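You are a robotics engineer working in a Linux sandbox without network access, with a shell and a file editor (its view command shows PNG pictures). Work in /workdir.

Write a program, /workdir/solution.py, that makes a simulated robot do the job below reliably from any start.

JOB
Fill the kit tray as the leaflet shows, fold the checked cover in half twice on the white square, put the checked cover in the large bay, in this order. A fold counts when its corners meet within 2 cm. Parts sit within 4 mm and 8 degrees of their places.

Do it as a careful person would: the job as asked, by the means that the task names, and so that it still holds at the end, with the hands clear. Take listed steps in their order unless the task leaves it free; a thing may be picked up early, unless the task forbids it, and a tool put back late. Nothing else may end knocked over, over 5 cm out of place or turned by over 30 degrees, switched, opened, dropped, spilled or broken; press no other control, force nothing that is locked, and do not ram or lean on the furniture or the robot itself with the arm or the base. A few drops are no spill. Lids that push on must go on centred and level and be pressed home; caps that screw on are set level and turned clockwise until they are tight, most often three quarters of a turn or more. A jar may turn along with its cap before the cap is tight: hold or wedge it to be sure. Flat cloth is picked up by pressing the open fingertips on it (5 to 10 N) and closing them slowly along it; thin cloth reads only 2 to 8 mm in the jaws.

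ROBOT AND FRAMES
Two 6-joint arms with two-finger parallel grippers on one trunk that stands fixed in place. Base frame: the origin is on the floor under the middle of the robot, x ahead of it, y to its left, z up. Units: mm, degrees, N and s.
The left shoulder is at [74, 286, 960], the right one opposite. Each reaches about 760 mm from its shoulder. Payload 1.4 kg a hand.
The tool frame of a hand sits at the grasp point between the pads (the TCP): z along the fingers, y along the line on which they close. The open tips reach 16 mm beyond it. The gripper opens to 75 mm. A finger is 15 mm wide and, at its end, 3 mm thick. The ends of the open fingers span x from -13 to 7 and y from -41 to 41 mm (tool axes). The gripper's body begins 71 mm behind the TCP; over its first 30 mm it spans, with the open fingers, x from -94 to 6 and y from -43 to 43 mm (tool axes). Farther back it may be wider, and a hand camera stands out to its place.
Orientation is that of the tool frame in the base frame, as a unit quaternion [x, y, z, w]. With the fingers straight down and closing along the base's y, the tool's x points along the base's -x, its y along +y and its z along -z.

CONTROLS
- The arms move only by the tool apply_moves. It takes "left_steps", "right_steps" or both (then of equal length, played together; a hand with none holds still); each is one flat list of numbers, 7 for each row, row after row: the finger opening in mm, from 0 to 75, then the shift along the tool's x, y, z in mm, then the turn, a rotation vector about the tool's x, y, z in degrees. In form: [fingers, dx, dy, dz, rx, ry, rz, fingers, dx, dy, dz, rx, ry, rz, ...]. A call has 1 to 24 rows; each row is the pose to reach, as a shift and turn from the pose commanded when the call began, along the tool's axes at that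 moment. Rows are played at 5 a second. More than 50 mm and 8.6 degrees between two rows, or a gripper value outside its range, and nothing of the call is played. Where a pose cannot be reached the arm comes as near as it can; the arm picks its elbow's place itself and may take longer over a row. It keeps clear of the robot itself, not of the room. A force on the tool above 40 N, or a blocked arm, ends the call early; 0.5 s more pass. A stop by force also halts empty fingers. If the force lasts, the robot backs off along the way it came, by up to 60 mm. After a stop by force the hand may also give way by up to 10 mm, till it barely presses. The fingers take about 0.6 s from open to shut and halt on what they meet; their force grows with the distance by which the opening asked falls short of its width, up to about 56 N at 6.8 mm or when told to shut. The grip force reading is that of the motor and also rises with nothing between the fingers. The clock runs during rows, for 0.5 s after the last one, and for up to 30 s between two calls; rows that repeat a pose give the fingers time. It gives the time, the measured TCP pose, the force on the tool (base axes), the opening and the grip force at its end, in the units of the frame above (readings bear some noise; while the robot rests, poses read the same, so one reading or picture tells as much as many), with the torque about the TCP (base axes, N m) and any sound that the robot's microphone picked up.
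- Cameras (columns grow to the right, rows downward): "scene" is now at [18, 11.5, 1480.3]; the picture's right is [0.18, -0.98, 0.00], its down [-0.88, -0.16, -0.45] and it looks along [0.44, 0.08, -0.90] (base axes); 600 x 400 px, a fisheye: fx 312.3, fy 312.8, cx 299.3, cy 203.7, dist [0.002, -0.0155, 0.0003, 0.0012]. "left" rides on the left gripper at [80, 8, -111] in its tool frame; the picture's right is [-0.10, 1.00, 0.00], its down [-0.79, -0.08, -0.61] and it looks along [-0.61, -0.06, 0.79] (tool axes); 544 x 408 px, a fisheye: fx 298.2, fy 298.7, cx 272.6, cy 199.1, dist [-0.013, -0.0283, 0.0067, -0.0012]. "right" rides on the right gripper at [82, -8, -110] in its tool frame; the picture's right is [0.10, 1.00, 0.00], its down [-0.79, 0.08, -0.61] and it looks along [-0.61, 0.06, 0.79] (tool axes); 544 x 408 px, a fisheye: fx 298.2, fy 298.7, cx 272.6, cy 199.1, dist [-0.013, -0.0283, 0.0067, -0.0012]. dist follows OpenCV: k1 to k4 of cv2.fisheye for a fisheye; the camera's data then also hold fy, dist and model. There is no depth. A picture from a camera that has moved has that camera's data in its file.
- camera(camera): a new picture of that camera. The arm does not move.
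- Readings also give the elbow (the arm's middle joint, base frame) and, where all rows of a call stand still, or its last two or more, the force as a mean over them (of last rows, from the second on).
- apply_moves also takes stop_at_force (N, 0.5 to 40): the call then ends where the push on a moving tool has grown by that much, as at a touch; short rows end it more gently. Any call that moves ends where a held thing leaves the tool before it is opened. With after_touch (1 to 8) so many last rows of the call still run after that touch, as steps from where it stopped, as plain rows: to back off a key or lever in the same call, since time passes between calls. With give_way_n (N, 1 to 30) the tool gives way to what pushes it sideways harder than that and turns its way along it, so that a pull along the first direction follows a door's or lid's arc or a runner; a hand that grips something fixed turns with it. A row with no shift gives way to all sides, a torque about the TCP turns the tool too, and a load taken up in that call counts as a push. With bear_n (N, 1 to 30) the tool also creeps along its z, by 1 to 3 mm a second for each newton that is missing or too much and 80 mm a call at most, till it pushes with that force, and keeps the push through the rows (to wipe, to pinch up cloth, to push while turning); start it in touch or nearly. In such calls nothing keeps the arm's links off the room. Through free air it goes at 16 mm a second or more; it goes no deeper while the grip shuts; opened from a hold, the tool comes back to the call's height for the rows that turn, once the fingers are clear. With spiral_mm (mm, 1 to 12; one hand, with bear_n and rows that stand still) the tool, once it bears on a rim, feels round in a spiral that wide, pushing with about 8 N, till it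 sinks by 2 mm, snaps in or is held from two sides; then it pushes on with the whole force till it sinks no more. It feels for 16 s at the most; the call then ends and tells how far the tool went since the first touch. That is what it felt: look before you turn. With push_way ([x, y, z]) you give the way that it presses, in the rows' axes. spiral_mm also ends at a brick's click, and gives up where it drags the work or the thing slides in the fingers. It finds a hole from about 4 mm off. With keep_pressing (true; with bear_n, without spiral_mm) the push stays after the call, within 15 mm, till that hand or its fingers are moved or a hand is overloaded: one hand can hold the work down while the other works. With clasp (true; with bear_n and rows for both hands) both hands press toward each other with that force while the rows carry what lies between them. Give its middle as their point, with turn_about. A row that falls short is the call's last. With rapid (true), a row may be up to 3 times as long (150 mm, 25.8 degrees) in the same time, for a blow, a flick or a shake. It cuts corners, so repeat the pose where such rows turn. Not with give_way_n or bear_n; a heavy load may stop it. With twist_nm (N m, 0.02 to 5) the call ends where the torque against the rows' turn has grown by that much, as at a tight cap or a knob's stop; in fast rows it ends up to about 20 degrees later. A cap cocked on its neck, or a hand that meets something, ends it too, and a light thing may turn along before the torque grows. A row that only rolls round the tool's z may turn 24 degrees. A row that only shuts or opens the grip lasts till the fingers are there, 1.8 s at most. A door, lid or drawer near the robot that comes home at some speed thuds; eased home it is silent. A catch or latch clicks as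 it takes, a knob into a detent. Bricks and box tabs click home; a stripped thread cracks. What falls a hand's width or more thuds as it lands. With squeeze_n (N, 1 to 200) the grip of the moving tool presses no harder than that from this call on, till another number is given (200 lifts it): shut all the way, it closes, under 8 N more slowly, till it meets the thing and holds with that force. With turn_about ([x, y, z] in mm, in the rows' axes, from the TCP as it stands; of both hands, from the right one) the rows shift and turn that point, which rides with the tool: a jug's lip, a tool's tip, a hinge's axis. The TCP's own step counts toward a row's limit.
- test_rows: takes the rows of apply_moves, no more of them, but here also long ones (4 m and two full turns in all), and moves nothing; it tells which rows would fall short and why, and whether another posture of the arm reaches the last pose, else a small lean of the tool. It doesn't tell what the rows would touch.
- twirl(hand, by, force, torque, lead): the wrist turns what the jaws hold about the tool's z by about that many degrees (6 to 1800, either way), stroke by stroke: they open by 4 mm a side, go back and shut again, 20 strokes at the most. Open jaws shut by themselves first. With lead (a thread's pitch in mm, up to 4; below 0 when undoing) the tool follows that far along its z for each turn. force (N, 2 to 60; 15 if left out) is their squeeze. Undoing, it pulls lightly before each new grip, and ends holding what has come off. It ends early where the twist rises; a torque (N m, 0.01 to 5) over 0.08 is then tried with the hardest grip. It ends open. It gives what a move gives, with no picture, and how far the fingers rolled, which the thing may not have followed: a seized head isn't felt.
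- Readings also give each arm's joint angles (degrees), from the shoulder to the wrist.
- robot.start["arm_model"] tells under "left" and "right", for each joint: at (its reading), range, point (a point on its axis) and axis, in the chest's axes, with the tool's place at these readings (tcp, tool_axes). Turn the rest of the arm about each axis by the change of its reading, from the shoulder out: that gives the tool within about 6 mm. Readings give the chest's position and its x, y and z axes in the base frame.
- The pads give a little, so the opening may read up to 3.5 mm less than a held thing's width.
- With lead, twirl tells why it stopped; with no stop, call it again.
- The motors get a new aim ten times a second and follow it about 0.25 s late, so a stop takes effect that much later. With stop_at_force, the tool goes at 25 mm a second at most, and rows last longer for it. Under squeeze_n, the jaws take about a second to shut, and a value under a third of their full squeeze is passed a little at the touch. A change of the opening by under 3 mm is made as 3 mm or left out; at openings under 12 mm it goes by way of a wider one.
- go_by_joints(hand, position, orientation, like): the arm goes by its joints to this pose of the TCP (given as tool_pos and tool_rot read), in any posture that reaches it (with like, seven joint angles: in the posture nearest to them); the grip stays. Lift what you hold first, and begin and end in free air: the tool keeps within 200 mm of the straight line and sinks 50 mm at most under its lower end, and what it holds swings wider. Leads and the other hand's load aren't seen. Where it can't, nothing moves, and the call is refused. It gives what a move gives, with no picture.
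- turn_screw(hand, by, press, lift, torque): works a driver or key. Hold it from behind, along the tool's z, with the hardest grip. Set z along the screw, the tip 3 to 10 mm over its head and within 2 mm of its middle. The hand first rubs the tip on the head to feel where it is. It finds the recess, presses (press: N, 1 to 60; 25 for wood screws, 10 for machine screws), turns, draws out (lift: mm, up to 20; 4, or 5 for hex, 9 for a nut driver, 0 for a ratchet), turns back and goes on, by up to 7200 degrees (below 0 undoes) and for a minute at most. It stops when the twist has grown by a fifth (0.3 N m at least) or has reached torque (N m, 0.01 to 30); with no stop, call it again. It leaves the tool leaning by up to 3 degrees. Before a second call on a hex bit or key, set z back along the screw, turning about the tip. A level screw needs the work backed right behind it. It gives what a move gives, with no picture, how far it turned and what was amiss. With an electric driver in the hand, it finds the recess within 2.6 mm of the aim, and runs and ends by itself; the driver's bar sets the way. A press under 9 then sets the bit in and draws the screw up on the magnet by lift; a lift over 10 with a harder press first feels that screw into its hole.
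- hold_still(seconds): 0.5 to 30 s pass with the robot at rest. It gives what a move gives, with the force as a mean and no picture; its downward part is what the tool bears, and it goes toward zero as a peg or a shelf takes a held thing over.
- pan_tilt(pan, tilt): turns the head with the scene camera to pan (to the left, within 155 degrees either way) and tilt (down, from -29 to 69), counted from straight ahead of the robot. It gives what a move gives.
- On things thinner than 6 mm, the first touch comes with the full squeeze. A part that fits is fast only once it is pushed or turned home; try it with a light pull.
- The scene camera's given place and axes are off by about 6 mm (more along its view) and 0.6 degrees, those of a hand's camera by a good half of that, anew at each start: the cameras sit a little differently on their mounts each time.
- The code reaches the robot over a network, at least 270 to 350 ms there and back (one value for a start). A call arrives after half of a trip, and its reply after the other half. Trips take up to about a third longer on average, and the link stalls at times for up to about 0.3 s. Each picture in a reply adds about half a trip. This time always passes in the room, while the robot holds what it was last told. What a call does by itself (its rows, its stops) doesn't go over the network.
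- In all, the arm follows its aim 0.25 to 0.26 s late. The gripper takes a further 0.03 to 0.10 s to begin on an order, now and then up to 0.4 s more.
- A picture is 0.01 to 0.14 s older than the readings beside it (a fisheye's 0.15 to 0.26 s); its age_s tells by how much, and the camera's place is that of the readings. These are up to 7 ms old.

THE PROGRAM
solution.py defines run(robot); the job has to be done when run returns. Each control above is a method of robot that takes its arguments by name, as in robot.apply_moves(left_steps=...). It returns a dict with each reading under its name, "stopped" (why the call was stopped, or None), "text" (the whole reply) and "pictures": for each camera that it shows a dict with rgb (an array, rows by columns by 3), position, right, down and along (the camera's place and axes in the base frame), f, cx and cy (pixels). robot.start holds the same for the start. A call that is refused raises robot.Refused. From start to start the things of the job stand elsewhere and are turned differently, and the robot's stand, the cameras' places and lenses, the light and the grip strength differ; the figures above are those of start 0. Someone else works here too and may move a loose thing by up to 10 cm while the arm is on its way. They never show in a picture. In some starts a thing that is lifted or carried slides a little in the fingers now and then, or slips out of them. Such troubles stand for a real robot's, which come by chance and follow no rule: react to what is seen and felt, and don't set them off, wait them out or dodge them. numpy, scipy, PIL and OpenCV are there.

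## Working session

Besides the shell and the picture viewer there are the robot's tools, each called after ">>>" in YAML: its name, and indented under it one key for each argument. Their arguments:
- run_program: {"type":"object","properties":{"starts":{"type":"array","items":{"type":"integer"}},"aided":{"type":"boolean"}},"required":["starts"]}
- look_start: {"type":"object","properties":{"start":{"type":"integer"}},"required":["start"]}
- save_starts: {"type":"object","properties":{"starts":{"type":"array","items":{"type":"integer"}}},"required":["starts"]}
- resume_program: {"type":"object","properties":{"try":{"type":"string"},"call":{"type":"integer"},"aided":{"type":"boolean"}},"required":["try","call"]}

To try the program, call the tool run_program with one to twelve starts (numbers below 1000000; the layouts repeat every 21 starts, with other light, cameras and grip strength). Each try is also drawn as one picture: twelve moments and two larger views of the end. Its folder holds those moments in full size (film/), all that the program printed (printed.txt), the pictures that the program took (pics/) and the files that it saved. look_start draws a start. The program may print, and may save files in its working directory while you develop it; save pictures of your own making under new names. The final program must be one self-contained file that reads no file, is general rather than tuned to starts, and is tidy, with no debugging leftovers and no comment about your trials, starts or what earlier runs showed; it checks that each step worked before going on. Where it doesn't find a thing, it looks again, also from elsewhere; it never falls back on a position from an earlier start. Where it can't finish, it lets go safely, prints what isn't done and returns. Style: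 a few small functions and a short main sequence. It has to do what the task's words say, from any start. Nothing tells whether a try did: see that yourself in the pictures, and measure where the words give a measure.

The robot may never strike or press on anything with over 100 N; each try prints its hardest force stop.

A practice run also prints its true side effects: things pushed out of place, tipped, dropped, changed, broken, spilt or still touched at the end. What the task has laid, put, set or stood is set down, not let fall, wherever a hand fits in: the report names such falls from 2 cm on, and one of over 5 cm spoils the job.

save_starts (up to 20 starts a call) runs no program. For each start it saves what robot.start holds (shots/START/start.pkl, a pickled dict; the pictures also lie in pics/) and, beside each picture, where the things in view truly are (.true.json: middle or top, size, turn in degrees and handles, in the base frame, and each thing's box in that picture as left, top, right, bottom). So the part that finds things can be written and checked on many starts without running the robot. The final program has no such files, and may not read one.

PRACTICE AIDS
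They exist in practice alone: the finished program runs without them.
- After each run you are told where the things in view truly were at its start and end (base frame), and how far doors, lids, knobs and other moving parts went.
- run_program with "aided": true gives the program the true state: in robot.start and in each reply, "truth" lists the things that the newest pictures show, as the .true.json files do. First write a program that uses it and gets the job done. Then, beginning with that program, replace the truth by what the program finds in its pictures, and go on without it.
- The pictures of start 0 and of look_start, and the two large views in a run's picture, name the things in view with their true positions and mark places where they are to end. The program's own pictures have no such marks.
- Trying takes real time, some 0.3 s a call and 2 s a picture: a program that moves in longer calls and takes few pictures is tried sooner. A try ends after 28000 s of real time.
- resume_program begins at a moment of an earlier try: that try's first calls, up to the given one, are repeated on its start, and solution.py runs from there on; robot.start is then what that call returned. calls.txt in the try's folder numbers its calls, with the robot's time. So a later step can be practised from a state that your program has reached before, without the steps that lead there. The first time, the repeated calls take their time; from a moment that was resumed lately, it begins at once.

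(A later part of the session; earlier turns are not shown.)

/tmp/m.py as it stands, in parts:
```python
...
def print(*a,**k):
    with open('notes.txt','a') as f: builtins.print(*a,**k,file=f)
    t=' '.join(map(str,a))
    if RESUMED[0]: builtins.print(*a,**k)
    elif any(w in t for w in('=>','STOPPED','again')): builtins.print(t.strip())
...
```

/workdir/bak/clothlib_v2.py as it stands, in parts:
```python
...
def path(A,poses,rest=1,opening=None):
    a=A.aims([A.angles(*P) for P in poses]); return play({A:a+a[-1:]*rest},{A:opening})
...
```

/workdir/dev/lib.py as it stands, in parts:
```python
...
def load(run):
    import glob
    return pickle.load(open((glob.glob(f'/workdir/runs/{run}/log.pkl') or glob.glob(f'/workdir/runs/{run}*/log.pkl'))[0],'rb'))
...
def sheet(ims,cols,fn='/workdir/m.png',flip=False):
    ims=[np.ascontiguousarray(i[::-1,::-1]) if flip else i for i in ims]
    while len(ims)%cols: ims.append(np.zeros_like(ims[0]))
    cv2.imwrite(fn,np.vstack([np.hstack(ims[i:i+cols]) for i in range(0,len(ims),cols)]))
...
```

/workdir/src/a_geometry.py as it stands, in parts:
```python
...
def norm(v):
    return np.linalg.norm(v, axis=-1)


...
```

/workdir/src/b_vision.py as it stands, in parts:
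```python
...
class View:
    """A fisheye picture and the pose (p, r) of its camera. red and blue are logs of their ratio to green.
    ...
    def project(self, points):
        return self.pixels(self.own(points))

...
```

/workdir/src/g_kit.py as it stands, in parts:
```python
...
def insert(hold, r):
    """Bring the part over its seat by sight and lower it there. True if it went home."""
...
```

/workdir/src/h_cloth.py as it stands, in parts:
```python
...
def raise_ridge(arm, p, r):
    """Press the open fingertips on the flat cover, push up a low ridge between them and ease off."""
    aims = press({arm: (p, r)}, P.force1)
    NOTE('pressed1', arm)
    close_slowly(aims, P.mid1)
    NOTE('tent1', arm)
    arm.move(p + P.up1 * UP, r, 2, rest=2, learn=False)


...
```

```bash
cd /workdir; cat src/g_kit.py; cat src/c_cover.py
```

```text
# ---------------------------------------------------------------- planning the way of a part

TILTS, YAWS = np.r_[0:48:4, 48:62:2], np.arange(-180, 180, 10)
HOVER = 60.0


def pad(part, r):
    """Where the part's grip point lies in the tool: a hand that leans far out takes it higher up, with the very tips."""
    tilt = np.degrees(np.arccos(np.minimum(-r[..., 2, 2:], 1)))
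    higher = np.maximum(0, np.interp(tilt, (54, 60), (24, 36)) - part.grip)
    return np.array([-1.5, 0, 0]) + np.interp(tilt, (49, 60), (7, 14)) * UP - higher * r[..., 2, :]


def grasp_pose(part, foot, r):
    return foot + part.grip * UP - dot(r, pad(part, r)[..., None, :]), r


def grasp_costs(arm, part, foot, yaws, gap, tilts=TILTS):
    """How awkward it is to hold the part on foot, by tilt and yaw; endless where the arm cannot."""
    p, r = grasp_pose(part, foot, facing(yaws, tilts[:, None]))
    low, high = arm.angles(p, r), arm.angles(p + HOVER * UP, r)
    costs = (low[..., 4] / 40) ** 2 + (low[..., 5] / 90) ** 2 + (42 / low[..., 2]) ** 4 + ((tilts[:, None] - 12) / 25) ** 2
    costs[~(in_range(low, 4) & in_range(high, 2))] = np.inf
    for k in zip(*np.nonzero(costs < np.inf)):
        room = arm.room(low[k], 2 * part.radius + gap, part)
        costs[k] += 12 / (room + 2) if room > -0.5 and arm.reaches(low[k]) else np.inf
    return costs


def stopovers(bench, part):
    """Free spots on the table from which the tray is within easy reach, the handiest first."""
    feet = patch(part.foot, 360, 20)
    bare = sample(table_red(bench.view).astype(np.float32), bench.view.project(feet[:, None] + ring(40, 0, range(0, 360, 30))))
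    others = [other.foot for other in bench.parts if other.foot is not None and other is not part]
    feet = feet[(bare.min(1) > 0.5) & (cdist(feet, others).min(1) > 90) & (norm(feet - part.foot) > 70)]
    out = np.min([norm((feet - arm.base)[:, :2]) for arm in bench.arms], 0)
    return feet[np.argsort(abs(out - 420) + 0.15 * norm(feet - part.foot))]


def plan_transfer(bench, part):
    """The arm, its hand's turn at the part and at the goal, and that goal: the seat if it can be, else a stopover."""
    spin = 0.0 if part.lettering is None else wrap(bench.tray[2] - 90 - part.lettering)
    picks = {arm: grasp_costs(arm, part, part.foot, YAWS, 20) for arm in bench.arms}
    astray = abs(wrap(YAWS - YAWS[:, None])) * (part.lettering is not None)

    def best(foot, penalty, gap):
        plans = [(np.inf,)]
        for arm, pick in picks.items():
            usable = pick.min(1) < np.inf
            if usable.any():
                place = grasp_costs(arm, part, foot, YAWS + spin, gap, TILTS[usable])
                costs = pick[usable, :, None] + place[:, None] + penalty
                tilt, here, there = np.unravel_index(costs.argmin(), costs.shape)
                tilt = TILTS[usable][tilt]
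                plans.append((costs.min(), arm, facing(YAWS[here], tilt), facing(YAWS[there] + spin, tilt)))
        return min(plans, key=lambda plan: plan[0])
    cost, *direct = best(bench.seat(part) + 4 * UP, 1000 * astray, 8)
    NOTE('plan', None, part=part, cost=cost, plan=direct)
    if cost > 12:
        for foot in stopovers(bench, part)[:40]:
            price, *plan = best(foot, astray / 12, 14)
            if price < np.inf:
                return *plan, foot
    if cost > 1000:
        raise Trouble(f'the {part.name} is out of reach')
    return *direct, None


# ---------------------------------------------------------------- moving a part

class Hold:
    """A part in a hand. foot and up are in the tool's axes."""

    def __init__(self, arm, part):
        self.arm, self.part = arm, part
        p, r = arm.pose()
        foot, up = (part.foot - p) @ r, unit(part.up @ r * [1, 0, 1])
        self.foot, self.up, _ = self.fit(arm.look(), foot * [1, 0, 1], up, [0.5, 0.7, 0.3, 0.3, 0.3, 0], (4, 3, 2, 2))
        part.foot = None

    def fit(self, view, foot, up, spread, spans):
        p, r = self.arm.pose()
        foot, up, count = self.part.fit(view, p + r @ foot, r @ up, np.diag(spread) @ np.kron(np.eye(2), r.T), spans)
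        return (foot - p) @ r, up @ r, count

    def measure(self):
        """Look whether the part has slid in the hand. Gives the view; raises Trouble if the part is gone."""
        arm, part = self.arm, self.part
        if arm.width < 2 * part.radius - 9:
            arm.load = arm.load[:0]
            raise Trouble(f'the {part.name} is not in the hand')
        view, (p, r) = arm.look(), arm.pose()
        slips = np.array(list(product(range(-12, 13, 3), range(-30, 10, 3), range(-40, 41, 8))))
        ups = about(1, slips[:, 2]) @ self.up
        feet = self.foot + part.grip * (self.up - ups) + slips[:, :1] * np.cross([0, 1, 0], self.up) + slips[:, 1:2] * self.up
        k = (part.match(view, p + feet @ r.T, ups @ r.T) - norm(slips / [40, 80, 120])).argmax()
        guesses = [(self.foot - slide * self.up, self.up) for slide in (0, 5, 10, 15, 20, -6)] + [(feet[k], ups[k])]
        kept = self.fit(view, self.foot, self.up, [0.02] * 6, (2,))[2]
        slid = max((self.fit(view, *guess, [2, 0.5, 4, 0.3, 1.5, 0], (7, 5, 3, 2, 2)) for guess in guesses),
                   key=lambda fit: fit[2] - 100 * norm(fit[1] - self.up))
        NOTE('held', arm, hold=self, view=view, slid=slid, score=0, kept=kept)
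        if slid[2] > 1.15 * kept + 12:
            self.foot, self.up, _ = slid
        arm.load = np.pad(part.shape(self.foot, self.up), ((0, 0), (0, 1)))
        return view

    def pose(self, foot, r, up=UP):
        """The tool's pose, turned about like r, that stands the part on foot."""
        axis = np.cross(r @ self.up, up)
        r = turn(unit(axis) * np.degrees(np.arctan2(norm(axis), up @ r @ self.up))) @ r
        return foot - r @ self.foot, r

    def where(self):
        p, r = self.arm.pose()
        return p + r @ self.foot, r @ self.up

    def lift(self):
        """Raise the part to the height at which it is carried."""
        (p, r), height = self.arm.pose(), self.where()[0][2] - TABLE
        rises = [rise for rise in (2, 5, 10, 18, 30, 45, HOVER) if height + rise < HOVER + 12]
        if rises:
            trace(self.arm, [(p + rise * UP, r) for rise in rises], rest=3)

    def release(self):
        """Open the fingers a little and draw them up."""
        arm, part, (p, r) = self.arm, self.part, self.arm.pose()
        part.foot, part.up, part.lettering = *self.where(), None
        arm.load = arm.load[:0]
        wide = 2 * part.radius + 8
        arm.follow([arm.q] * 4, wide, learn=False)
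        arm.follow([leaning(arm, p + height * UP, r) for height in (2, 6, 12, 20, 30, 45, HOVER)], rest=3, learn=False)


def spot_closely(arm, part):
    """Look just where the part stands between the open fingers."""
    view, offsets = arm.look(), np.array(list(product(range(-16, 17, 4), repeat=3)))
    NOTE('look', arm, part=part, view=view)
    scores = part.match(view, part.foot + offsets) - norm(offsets) / 150
    foot, count = part.fit_standing(view, [part.foot, part.foot + offsets[scores.argmax()]], (0, -9, 9))
    NOTE('close', None, score=scores.max(), count=count, off=foot - part.foot)
    if scores.max() < 0.2 or count < 25:
        raise Trouble(f'the {part.name} is not where it was')
    part.foot = foot


def approach(arm, part, r):
    """Bring the open hand over the part. False if what it sees there calls for a new plan."""
    expected, known, opening = part.foot, part.lettering is not None, min(75.0, 2 * part.radius + 20)
    arm.travel(arm.angles(*grasp_pose(part, part.foot + HOVER * UP - r[:, 2] * [80, 80, 0], r)), opening=opening, rest=3)
    view = arm.look()
    NOTE('look', arm, part=part, view=view)
    if not arm.bench.spot(view, part, patch(part.foot, 120, 4)):
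        raise Trouble(f'the {part.name} is not where it was')
    if part.labelled and not known:
        part.lettering = read_label(view, part.foot + part.height * UP)
        return False
    return norm(part.foot - expected) < 25 and in_range(arm.angles(*grasp_pose(part, part.foot, r)), 2)


def take(arm, part, r):
    """Come down round the part by sight, grip it and lift it."""
    point = pad(part, r)
    arm.move(*grasp_pose(part, part.foot + 55 * UP, r), 12, rest=0, learn=False)
    arm.move(*grasp_pose(part, part.foot + 30 * UP, r), 8, rest=3)
    arm.steer(point, part.foot + (part.grip + 30) * UP, 1.5)

    def miss():
        p, axes = arm.pose()
        return part.foot + part.grip * UP - p - axes @ point
    for count in range(4):
        arm.shift(miss() if count and norm(miss()) > 6 else miss() * UP, 4)
        arm.steer(point, part.foot + part.grip * UP, 1.0)
        spot_closely(arm, part)
        if norm(miss()) < 2.5:
            break
    NOTE('miss', None, miss=miss())
    if norm(miss()) > 5:
        raise Trouble(f'the hand does not get round the {part.name}')
    play({arm: [solve(*arm.sent)] * 6}, {arm: 0.0}, squeeze_n=25)
    hold = Hold(arm, part)
    hold.lift()
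    hold.measure()
    return hold


def see_seat(arm, part, view, shape):
    """The part's seat and the tray's up, as the hand's camera sees them past the shape."""
    bench, usable = arm.bench, unhidden(view)
    for hidden in [shape] + [other.shape(other.foot, other.up) for other in bench.parts if other.foot is not None]:
        if view.own(hidden)[:, 2].min() > 20:
            usable &= ~covered(view, hidden)
    expected = view.own(at(bench.tray)), view.r.T @ about(2, bench.tray[2])
    p, r, share, count = fit_tray(view, *expected, (8, 6, 4, 3, 2, 2), usable, 5.0, 0.7)
    if share < 0.7:
        p, r, share, count = max((p, r, share, count), search_tray(view, *expected, usable), key=lambda fit: fit[3])
    NOTE('tray', arm, share=share, count=count, off=view.p + view.r @ (p + r @ part.seat) - bench.seat(part), up=view.r @ r[:, 2])
    if share < 0.5 or count < 40:
        raise TrayMoved('the tray is not where it was')
    return view.p + view.r @ (p + r @ part.seat), view.r @ r[:, 2]


def insert(hold, r):
    """Bring the part over its seat by sight and lower it there. True if it went home."""
    arm, part = hold.arm, hold.part
    depth = part.entry - FLOOR

    def sight():
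        view = hold.measure()
        seat, up = see_seat(arm, part, view, part.shape(*hold.where()))
        NOTE('off', arm, off=hold.where()[0] - seat, lean=hold.where()[1] - up)
        return seat, up, hold.where()[0] - seat
    arm.travel(leaning(arm, *hold.pose(arm.bench.seat(part) + 70 * UP, r)), rest=3)
    seat, up, off = sight()
    arm.move(*hold.pose(seat + (depth + 10) * up, r, up), 7, rest=3)
    for aside in np.outer((0, 0, 1.5, -1.5), np.cross(r[:, 1], UP)):
        for _ in range(4):
            arm.steer(hold.foot, seat + aside + (depth + 6) * up, 0.4)
            rise = (seat + (depth + 3) * up - hold.where()[0])[2]
            if abs(rise) > 1.5:
                arm.shift(rise * up)
                arm.steer(hold.foot, seat + aside + (depth + 3) * up, 0.4)
            seat, up, off = sight()
            if norm((off - aside)[:2]) < 0.7:
                break
        arm.shift((1 - off[2]) * up)
        seat, up, off = sight()
        if off[2] < depth / 2:
            return True
    return False


def set_down(hold, foot, r):
    arm = hold.arm
    hold.lift()
    arm.travel(leaning(arm, *hold.pose(foot + HOVER * UP, r)), rest=3)
    hold.measure()
    arm.move(*hold.pose(foot + 10 * UP, r), 8, rest=3)
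    arm.shift((foot - 2 * UP - hold.where()[0]) * UP)


def check_seat(arm, part):
    """Look whether the part, just let go, stands in its seat."""
    view = arm.look()
    seat, up = see_seat(arm, part, view, part.shape(part.foot, part.up))
    score = part.match(view, patch(seat, 3, 1.5)).max()
    foot, _, count = part.fit(view, seat, up, np.diag([1, 1, 6, 0.5, 0.5, 0])[:5])
    if part.labelled:
        part.lettering = read_label(view, foot + part.height * up)
    askew = part.labelled and abs(wrap(arm.bench.tray[2] - 90 - part.lettering)) > 5
    NOTE('check', arm, view=view, part=part, score=score, off=foot - seat, count=count, seat=seat)
    part.seated = score > 0.2 and norm(foot - seat) < 5 and not askew


def transfer(bench, part):
    """Take the part to its seat, or a step toward it."""
    for _ in range(4):
        arm, here, there, stopover = plan_transfer(bench, part)
        for other in bench.arms:
            if other is not arm:
                other.park()
        if approach(arm, part, here):
            break
    else:
        return
    origin = part.foot
    hold = take(arm, part, here)
    try:
        home = stopover is None and insert(hold, there)
    except TrayMoved:
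        home = False
    if not home:
        set_down(hold, *((origin, here) if stopover is None else (stopover, there)))
    hold.release()
    NOTE('released', arm, part=part, home=home)
    if home:
        check_seat(arm, part)


def search(bench, part):
    """Look for a part that the head does not see, with the hands' cameras."""
    for arm, yaw in product(bench.arms[::-1], (0, 35, -35)):
        q = arm.angles(arm.base + about(2, yaw) @ [330, 0, 20], facing(yaw, 15))
        arm.travel(q, rest=3)
        found = bench.spot(arm.look(), part, bench.ground())
        arm.park()
        if found:
            return
    raise Trouble(f'the {part.name} is not in sight')


# ---------------------------------------------------------------- finding the cover

def from_above(view, image, middle, half, step, height=2.0):
    """The image as it would show straight from above on a level round middle, and the places of its pixels."""
    offsets = np.arange(-half, half + 0.1, step)
    grid = at(middle, height) + np.stack(np.meshgrid(offsets, offsets, [0], indexing='ij'), -1)[:, :, 0]
    return sample(image.astype(np.float32), view.project(grid)), grid


def cloth_share(view, spots):
    """The share of the spots at which the view shows the cover's colour."""
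    return (sample(view.red, view.project(spots.reshape(1, -1, 3))) < -0.21).mean()


class Cover:
    """The cover as it lies near middle: its outline, four corners (anticlockwise), sides and how well it fills them."""

    def __init__(self, view, middle):
        shade, grid = from_above(view, -view.red * (abs(view.blue) < 0.35), middle, 400, 1.5)
        mask = shrink(grow(shade > 0.19, 16), 16)
        contours = cv2.findContours(mask.astype(np.uint8), cv2.RETR_EXTERNAL, cv2.CHAIN_APPROX_NONE)[0]
        if not contours or max(map(cv2.contourArea, contours)) < 3000:
            raise Trouble('the cover is not in sight')
        columns, rows = max(contours, key=cv2.contourArea)[:, 0].T
        self.view, self.outline = view, grid[rows, columns] - 2 * UP
        flat = self.outline[:, :2].astype(np.float32)
        box = np.array([at(xy) for xy in cv2.boxPoints(cv2.minAreaRect(flat))])
        self.middle = box.mean(0)
        box = np.array(sorted(box, key=lambda corner: heading(corner - self.middle)))
        self.sides = np.sort(norm(box[:2] - box[1:3]))
        self.filled = cv2.contourArea(flat) / self.sides.prod()
        self.corners = np.array([self.corner(box[k], box[k - 1], box[k - 3]) for k in range(4)])

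    def corner(self, near, before, after):
        """Where the edges meet that run from near the one point toward the other two."""
        axes = unit(np.array([before, after]) - near)
        own = (self.outline - near) @ axes.T
        lines = []
        for along, across in (own.T, own.T[::-1]):
            edge = (along > across + 10) & (along < 75) & (across < 35)
            lines.append(np.polyfit(along[edge], across[edge], 1) if edge.sum() > 8 else (0, 0))
        (a, b), (c, d) = lines
        return near + np.linalg.solve([[-a, 1], [1, -c]], [b, d]) @ axes

    def folds(self):
        """How often the cover lies neatly folded; None if it lies otherwise."""
        for count, sides in enumerate(((303, 303), (152, 303), (154, 154))):
            if (abs(self.sides - sides) < 25).all() and self.filled > 0.8:
                return count
        return None

    def crossing(self, point, way):
        """Where a line from a point within the cover leaves it."""
        offsets = self.outline - point
        edge = (abs(offsets @ np.cross(UP, way)) < 12) & (offsets @ way > 0)
        if not edge.any():
            raise Trouble('the cover does not lie in shape')
        return point + way * np.median(offsets[edge] @ way)

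    def offset(self, view, spot):
        """How far from their place a hand's view shows the checks round spot."""
        def checks(view, half):
            shade = from_above(view, view.red, spot, half, 1.0)[0]
            clear = shrink(from_above(view, view.clear, spot, half, 1.0)[0] > 0.9, 3)
            fine, broad = (blur(shade * clear, sigma) / (blur(clear, sigma) + 1e-6) for sigma in (1.5, 9))
            return (fine - broad) * clear
        scores = cv2.matchTemplate(checks(self.view, 84), checks(view, 70), cv2.TM_CCORR)
        return np.append(14.0 - np.array(np.unravel_index(scores.argmax(), scores.shape)), 0)

    def moved(self, view):
        """Whether cloth shows now just outside the outline."""
        outside = self.outline + 16 * unit(self.outline - self.middle) + 2 * UP
        return (sample(view.red, view.project(outside[None])) < -0.19).mean() > 0.08
```

```bash
cd /workdir; for s in 42 51 53 43 47 44 52 59 61 62 50 60; do echo == $s; grep -A0 '^cover 0' runs/162_start$s/notes.txt | cut -c1-330; done; ls runs/162_start42/pics | head -80 | tr '\n' ' '; cat dev/show.py
```

```text
== 42
cover 0 [305, 313] 0.92 [19, 0] cost 0.4 offset [[-2, 0], [3, -1]] up1 [17.0, 45.1] [5, 2] shut1 [2.2, 2.6] off [-3, 1] raised1 [2.2, 2.6] off [-5, 0] 
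== 51
cover 0 [306, 314] 0.92 [-8, 26] cost 0.5 offset [[-3, 0], [1, 0]] up1 [17.2, 44.9] [2, 8] shut1 [2.7, 2.1] off [-7, 0] raised1 [2.7, 2.1] off [-9, -1] 
== 53
cover 0 [306, 312] 0.92 [-1, 46] cost 2.4 offset [[0, 0], [-2, 0]] up1 [17.1, 44.8] [3, 1] shut1 [2.3, 3.0] off [12, -15] raised1 [2.3, 3.0] off [10, -15] 
== 43
cover 0 [306, 309] 0.92 [28, 6] cost 1.3 offset [[-1, 0], [4, 0]] up1 [17.6, 44.9] [3, 1] shut1 [2.1, 2.3] off [5, 3] raised1 [2.1, 2.3] off [5, 1] 
== 47
cover 0 [307, 316] 0.91 [18, 46] cost 1.8 offset [[-3, -1], [4, 1]] up1 [17.0, 44.9] [4, 9] shut1 [2.7, 1.7] off [10, 3] raised1 [2.7, 1.7] off [8, 3] 
== 44
cover 0 [306, 310] 0.92 [-25, 26] cost 2.3 offset [[-3, 0], [1, 0]] up1 [17.3, 45.1] [3, 3] shut1 [2.2, 1.9] off [0, -3] raised1 [2.2, 1.9] off [-2, -3] 
== 52
cover 0 [306, 308] 0.93 [-31, 14] cost 1.7 offset [[-2, 0], [2, 0]] up1 [16.6, 45.0] [2, 5] shut1 [2.2, 2.2] off [3, -2] raised1 [2.2, 2.2] off [0, -3] 
== 59
cover 0 [304, 310] 0.93 [-36, 4] cost 0.4 offset [[0, 0], [0, 0]] up1 [16.8, 45.1] [4, 3] shut1 [2.5, 2.5] off [4, -1] raised1 [2.5, 2.5] off [1, -3] 
== 61
cover 0 [306, 312] 0.91 [-1, 18] cost 1.2 offset [[1, 0], [2, 0]] up1 [16.6, 45.1] [6, 2] shut1 [2.5, 3.0] off [4, 1] raised1 [2.5, 3.0] off [3, 0] 
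== 62
cover 0 [306, 312] 0.92 [38, 1] cost 0.9 offset [[-3, 0], [3, 0]] up1 [17.4, 45.0] [4, 3] shut1 [2.7, 2.4] off [1, -1] raised1 [2.7, 2.4] off [-1, -2] 
== 50
cover 0 [303, 310] 0.91 [28, -3] cost 2.3 offset [[0, 0], [1, 0]] up1 [16.6, 45.1] [2, 3] shut1 [2.6, 2.2] off [3, -2] raised1 [2.6, 2.2] off [0, -3] 
== 60
cover 0 [305, 312] 0.91 [22, 10] cost 3.1 
cover 0 [303, 313] 0.91 [8, 12] cost 1.7 offset [[-2, 0], [6, 1]] up1 [17.1, 44.8] [5, 4] shut1 [2.3, 1.9] off [2, 3] raised1 [1.9, 1.9] off [1, 2] 
000_left.json 000_left.png 000_right.json 000_right.png 000_scene.json 000_scene.png 010_scene.json 010_scene.png 013_right.json 013_right.png 015_right.json 015_right.png 018_right.json 018_right.png 020_right.json 020_right.png 023_right.json 023_right.png 027_right.json 027_right.png 030_right.json 030_right.png 032_right.json 032_right.png 035_right.json 035_right.png 039_scene.json 039_scene.png 043_left.json 043_left.png 046_left.json 046_left.png 048_left.json 048_left.png 051_left.json 051_left.png 053_left.json 053_left.png 056_left.json 056_left.png 058_left.json 058_left.png 061_left.json 061_left.png 063_left.json 063_left.png 068_scene.json 068_scene.png 069_scene.json 069_scene.png 070_scene.json 070_scene.png 073_scene.json 073_scene.png 074_scene.json 074_scene.png 079_scene.json 079_scene.png 080_left.json 080_left.png 081_right.json 081_right.png 088_scene.json 088_scene.png 089_left.json 089_left.png 094_left.json 094_left.png 097_left.json 097_left.png 110_left.json 110_left.png 112_left.json 112_left.png 119_left.json 119_left.png 120_right.json 120_right.png 123_left.json 123_left.png import sys; sys.path.insert(0,'/workdir/dev')
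from lib import *
run=sys.argv[1]; want=sys.argv[2].split(',') if len(sys.argv)>2 else None; cols=int(sys.argv[3]) if len(sys.argv)>3 else 4
ims=[]
for rn in run.split(','):
  for l in load(rn):
    if 'pic' not in l: continue
    name=l['side'][0]+':'+str(l.get('what'))
    if want and not any(name==w or (w.endswith('*') and name.startswith(w[:-1])) for w in want): continue
    rgb=l['pic']['rgb']
    if l['side']=='scene':
        v=View(l['pic']); c=[t for t in l['truth'] if t['name']=='checked cover'] if l.get('truth') else []
        u=v.project(np.array(c[0]['centre'] if c else [400,200,740.])).astype(int)
        im=cv2.copyMakeBorder(rgb,200,200,200,200,0)[u[1]+140:u[1]+260,u[0]+120:u[0]+280,::-1]
    else: im=rgb[::-1,::-1,::-1][48:,32:512]
    im=cv2.resize(np.ascontiguousarray(im),(400,300),interpolation=cv2.INTER_CUBIC); cv2.putText(im,name,(3,14),0,.5,(0,255,255),1); ims.append(im)
sheet(ims,cols)
```

```bash
cd /workdir; python3 dev/show.py 162_start42,162_start51,162_start53,162_start43 'l:shut1,r:shut1,l:raised1,r:raised1' 4; cp m.png m1.png; python3 - <<'E'
import sys; sys.path.insert(0,'/workdir/dev')
from lib import *
ims=[]
for rn in ['162_start42','162_start51','162_start53','162_start43']:
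  L=[l for l in load(rn) if l.get('what')=='cover' and 'pic' in l]
  for l in L[:2]:
    rgb=l['pic']['rgb']; v=View(l['pic']); c=[t for t in l['truth'] if t['name']=='checked cover']
    u=v.project(np.array(c[0]['centre'])).astype(int)
    im=cv2.copyMakeBorder(rgb,200,200,200,200,0)[u[1]+110:u[1]+290,u[0]+80:u[0]+320,::-1]
    ims.append(cv2.resize(np.ascontiguousarray(im),(480,360),interpolation=cv2.INTER_CUBIC))
    print(rn,np.round(c[0]['own_corners']).astype(int).tolist(),c[0]['top_z'])
sheet(ims,4)
E
```

```text
162_start42 [[339, 331, 741], [270, 37, 742], [564, -39, 741], [633, 256, 741]] 742.0
162_start42 [[400, 330, 742], [429, 29, 741], [437, 11, 741], [437, 313, 741]] 760.0
162_start51 [[261, 311, 741], [285, 10, 742], [588, 28, 741], [564, 330, 741]] 742.0
162_start51 [[405, 329, 742], [430, 27, 741], [433, 6, 741], [431, 308, 741]] 755.0
162_start53 [[173, 421, 741], [214, 121, 742], [514, 158, 745], [475, 454, 741]] 748.0
162_start53 [[377, 403, 741], [356, 101, 741], [391, 115, 741], [375, 414, 743]] 762.0
162_start43 [[303, 347, 741], [316, 45, 742], [620, 53, 741], [606, 355, 741]] 742.0
162_start43 [[427, 360, 742], [419, 57, 741], [423, 53, 742], [431, 356, 742]] 756.0
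```

View /workdir/m1.png

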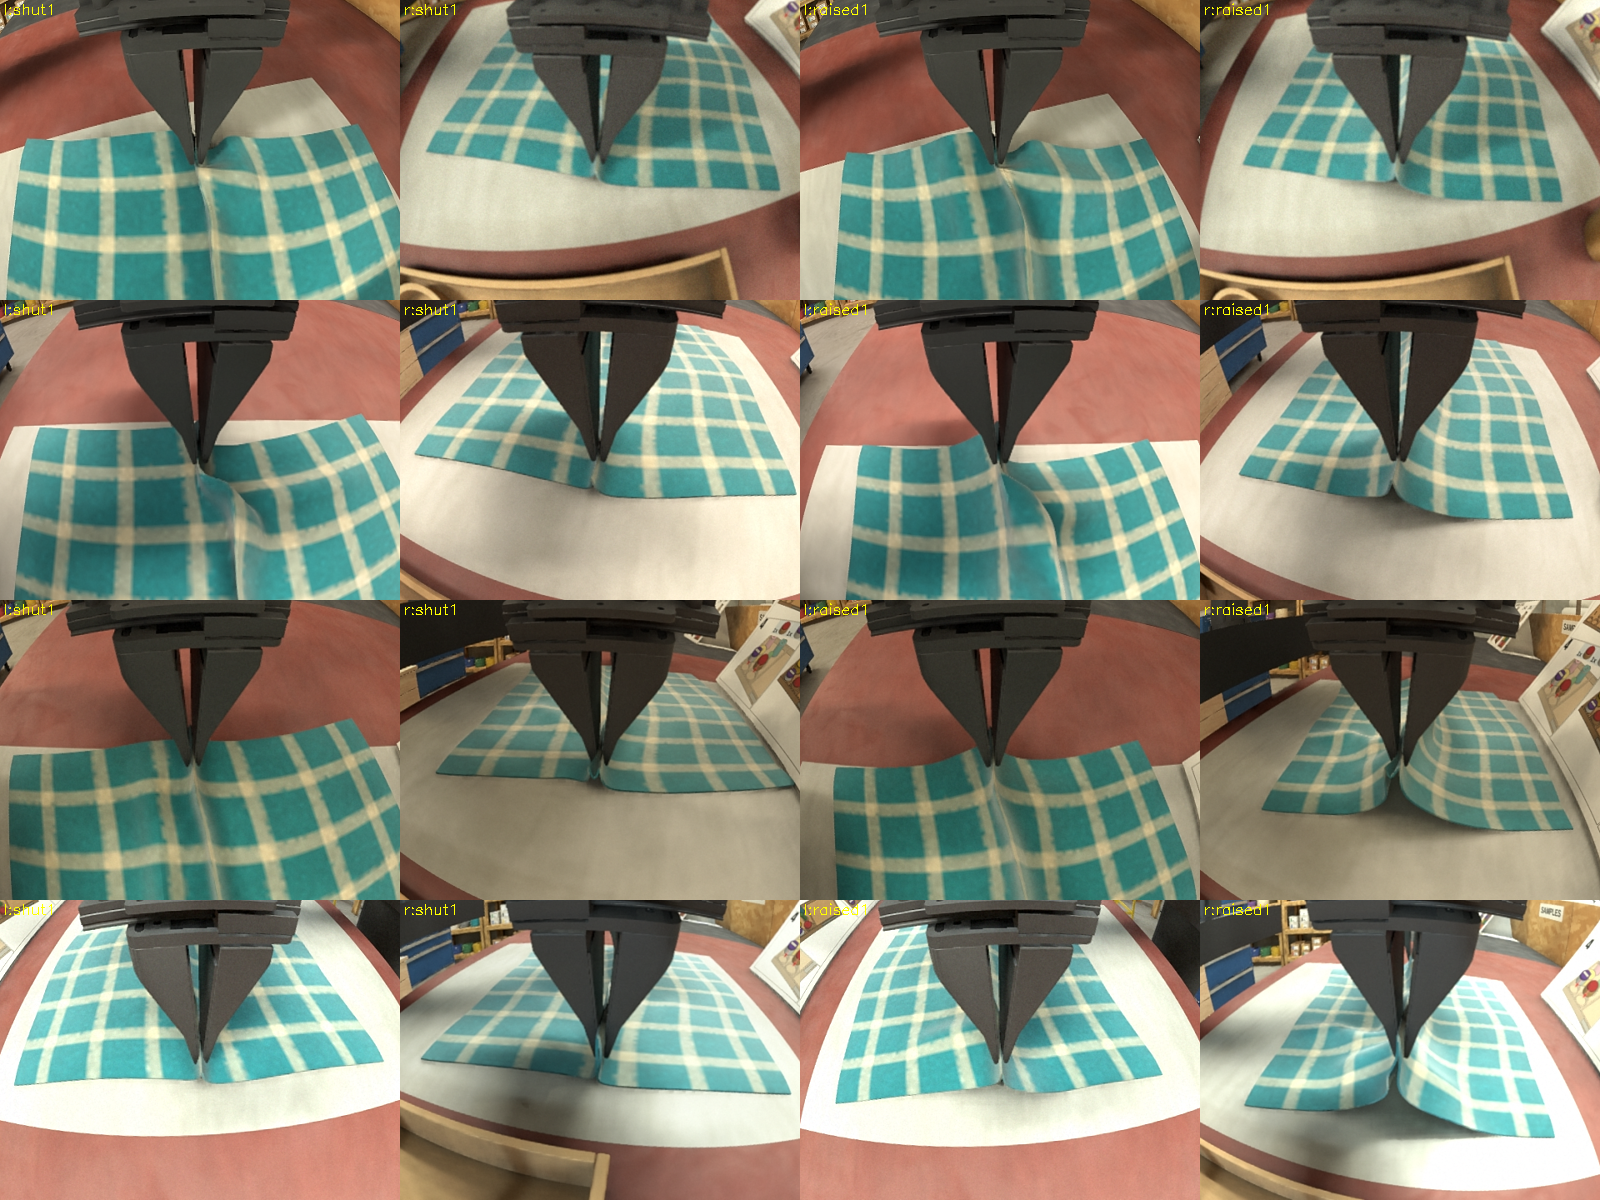

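View /workdir/m.png

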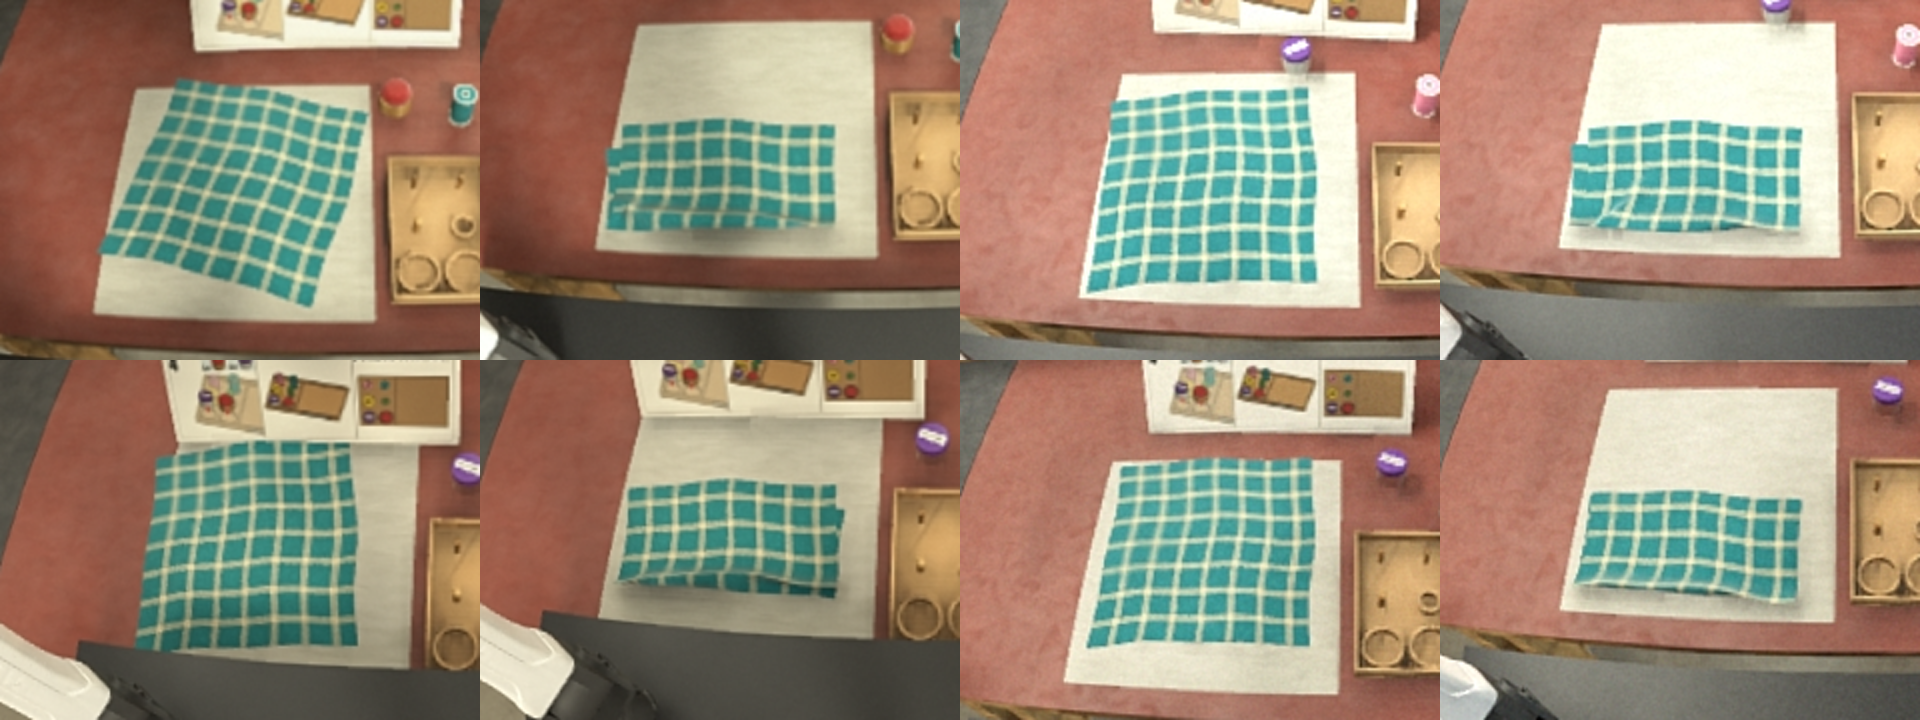

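```bash
cd /workdir; cat > dev/s17.py <<'E'
import sys,glob,re; sys.path.insert(0,'/workdir/dev')
from lib import *
rows=[]
for d in sorted(glob.glob('runs/1[4-6][0-9]_start*')):
    rn=d.split('/')[1]
    try: L=load(rn)
    except Exception as e: continue
    tags=[l.get('what') for l in L]
    if 'raised1' not in tags or 'up1' not in tags: continue
    i=max(k for k,t in enumerate(tags) if t=='raised1')
    after=[l for l in L[i:] if l.get('what')=='cover' and l.get('truth')]
    if not after: continue
    c=[t for t in after[0]['truth'] if t['name']=='checked cover']
    if not c: continue
    k=np.array(c[0]['own_corners'])
    sh={l['side']:l for l in L[:i+1] if l.get('what')=='shut1'}
    # errors at left and right ends
    pairs=min([((0,3),(1,2)),((0,1),(3,2))],key=lambda P:sum(norm(k[a]-k[b]) for a,b in P))
    pairs=sorted(pairs,key=lambda ab:-k[list(ab),1].mean())
    e=[norm(k[a]-k[b]) for a,b in pairs]
    info=[]
    for s in('left','right'):
        p,r=sh[s]['pose']; info.append('%s flip%d tilt%2.0f w%.1f xy%s'%(s[0],int((r[1,0]>0)==(s=='right')),np.degrees(np.arccos(-r[2,2])),sh[s]['width'],np.round(p[:2]).astype(int)))
    print(rn.ljust(12),'%3.0f %3.0f'%tuple(e),'BAD' if max(e)>18 else '   ',*info)
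E
python3 dev/s17.py
```

```text
156_start24   77  30 BAD l flip1 tilt 0 w11.1 xy[343 392] r flip0 tilt21 w1.8 xy[401 143]
156_start25    5   5     l flip0 tilt 0 w2.3 xy[441 398] r flip0 tilt25 w2.7 xy[405 145]
156_start26   50  49 BAD l flip1 tilt 1 w2.0 xy[419 311] r flip0 tilt28 w2.0 xy[489  60]
156_start27   39  21 BAD l flip0 tilt 0 w2.0 xy[420 312] r flip0 tilt12 w2.8 xy[415  55]
156_start28   51  44 BAD l flip1 tilt 1 w2.2 xy[415 382] r flip0 tilt24 w1.9 xy[405 123]
156_start31    8   7     l flip0 tilt 0 w2.2 xy[339 386] r flip0 tilt20 w2.6 xy[378 130]
156_start33   10   6     l flip1 tilt 1 w2.6 xy[390 446] r flip0 tilt24 w2.4 xy[330 197]
156_start34   39  20 BAD l flip1 tilt 0 w2.1 xy[360 321] r flip0 tilt20 w2.6 xy[438  78]
156_start35   40  28 BAD l flip0 tilt 0 w1.6 xy[348 372] r flip0 tilt 8 w2.4 xy[365 119]
156_start36   13  14     l flip0 tilt 1 w2.2 xy[450 394] r flip0 tilt20 w1.9 xy[400 139]
156_start37   44  32 BAD l flip0 tilt 0 w2.4 xy[345 344] r flip0 tilt12 w2.5 xy[405  95]
156_start39   34  19 BAD l flip0 tilt 1 w2.0 xy[371 317] r flip0 tilt36 w2.0 xy[465  69]
157_start24    5   5     l flip1 tilt 0 w2.0 xy[340 387] r flip0 tilt16 w2.2 xy[399 138]
157_start26    6   6     l flip1 tilt 1 w2.2 xy[417 311] r flip0 tilt28 w2.0 xy[486  58]
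157_start27    5   4     l flip0 tilt 0 w2.8 xy[420 313] r flip0 tilt12 w2.0 xy[416  53]
157_start28    6   5     l flip1 tilt 0 w2.4 xy[417 381] r flip0 tilt24 w2.2 xy[406 121]
157_start31    5   4     l flip0 tilt 0 w2.2 xy[340 387] r flip0 tilt20 w2.4 xy[379 130]
157_start33    7   4     l flip1 tilt 0 w2.1 xy[389 445] r flip0 tilt25 w1.9 xy[330 195]
157_start34    6   6     l flip1 tilt 0 w2.2 xy[357 318] r flip0 tilt16 w1.9 xy[437  78]
157_start35    7   6     l flip0 tilt 0 w2.0 xy[343 374] r flip0 tilt 8 w2.0 xy[360 118]
157_start36    5   5     l flip0 tilt 0 w2.7 xy[450 395] r flip0 tilt20 w2.4 xy[401 139]
157_start37    5   5     l flip0 tilt 0 w2.1 xy[347 345] r flip0 tilt 8 w2.2 xy[404  91]
158_start24    6   5     l flip1 tilt 0 w2.7 xy[341 387] r flip0 tilt17 w1.8 xy[401 140]
158_start25    8   5     l flip0 tilt 0 w2.0 xy[442 399] r flip0 tilt24 w2.0 xy[408 142]
158_start26    4   5     l flip1 tilt 0 w2.2 xy[415 311] r flip0 tilt28 w2.5 xy[488  60]
158_start27    4   6     l flip0 tilt 0 w2.0 xy[424 311] r flip0 tilt12 w1.8 xy[414  52]
158_start28    5   4     l flip1 tilt 0 w1.9 xy[419 381] r flip0 tilt24 w1.9 xy[404 121]
158_start31    6   4     l flip0 tilt 0 w2.6 xy[339 386] r flip0 tilt20 w2.4 xy[379 130]
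158_start33    6   4     l flip1 tilt 0 w2.7 xy[387 444] r flip0 tilt24 w2.2 xy[330 193]
158_start34   70  35 BAD l flip1 tilt 1 w2.1 xy[364 321] r flip0 tilt16 w2.1 xy[439  80]
158_start35    6   5     l flip0 tilt 0 w2.4 xy[342 372] r flip0 tilt 9 w2.4 xy[363 120]
158_start36    8   6     l flip0 tilt 0 w2.2 xy[449 394] r flip0 tilt21 w1.9 xy[406 144]
158_start37    5   5     l flip0 tilt 0 w2.7 xy[346 345] r flip0 tilt12 w2.4 xy[403  94]
158_start39    6   5     l flip0 tilt 1 w2.0 xy[376 316] r flip0 tilt36 w2.0 xy[460  68]
162_start42   41  20 BAD l flip1 tilt 1 w2.2 xy[481 272] r flip0 tilt 0 w2.6 xy[425  18]
162_start43    6   6     l flip0 tilt 0 w2.1 xy[454 318] r flip0 tilt19 w2.3 xy[464  56]
162_start44    5   5     l flip1 tilt 0 w2.2 xy[379 450] r flip0 tilt24 w1.9 xy[341 195]
162_start47    8   5     l flip1 tilt 1 w2.7 xy[421 302] r flip0 tilt28 w1.7 xy[492  54]
162_start50    6   5     l flip1 tilt 0 w2.6 xy[382 360] r flip0 tilt28 w2.2 xy[433 109]
162_start51   33  21 BAD l flip1 tilt 1 w2.7 xy[412 290] r flip0 tilt 8 w2.1 xy[439  34]
162_start52    7   4     l flip0 tilt 0 w2.2 xy[337 379] r flip0 tilt20 w2.2 xy[374 122]
162_start53   11  38 BAD l flip1 tilt 0 w2.3 xy[338 407] r flip0 tilt24 w3.0 xy[357 147]
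162_start59    6   5     l flip1 tilt 0 w2.5 xy[355 272] r flip0 tilt 1 w2.5 xy[356  16]
162_start60    8   6     l flip0 tilt 0 w2.3 xy[347 326] r flip0 tilt20 w1.9 xy[405  75]
162_start61    5   7     l flip0 tilt 0 w2.5 xy[399 388] r flip0 tilt12 w3.0 xy[365 131]
162_start62    5   5     l flip1 tilt 1 w2.7 xy[428 320] r flip0 tilt12 w2.4 xy[418  62]
```

```bash
cd /workdir; cat > dev/s18.py <<'E'
import sys; sys.path.insert(0,'/workdir/dev')
from lib import *
ims=[]
for rn in sys.argv[1].split(','):
  for l in load(rn):
    if 'pic' in l and l.get('what') in('pressed1','tent1') or l.get('what')=='up1' or l.get('what')=='shut1':
      im=l['pic']['rgb'][::-1,::-1,::-1]
      v=View(l['pic']); p,r=l['pose']; u=v.project(p+15.5*r[:,2]); u=(np.array([543,407])-u).astype(int)
      im=cv2.resize(np.ascontiguousarray(im[u[1]-70:u[1]+70,u[0]-100:u[0]+100]),(250,175),interpolation=cv2.INTER_CUBIC); cv2.putText(im,rn[4:]+' '+l['side'][0]+l['what'],(3,14),0,.45,(0,255,255),1); ims.append(im)
sheet(ims,8)
E
python3 dev/s18.py 162_start42,162_start51,162_start53,158_start34,162_start47,162_start62,162_start43
```

```text
(no output)
```

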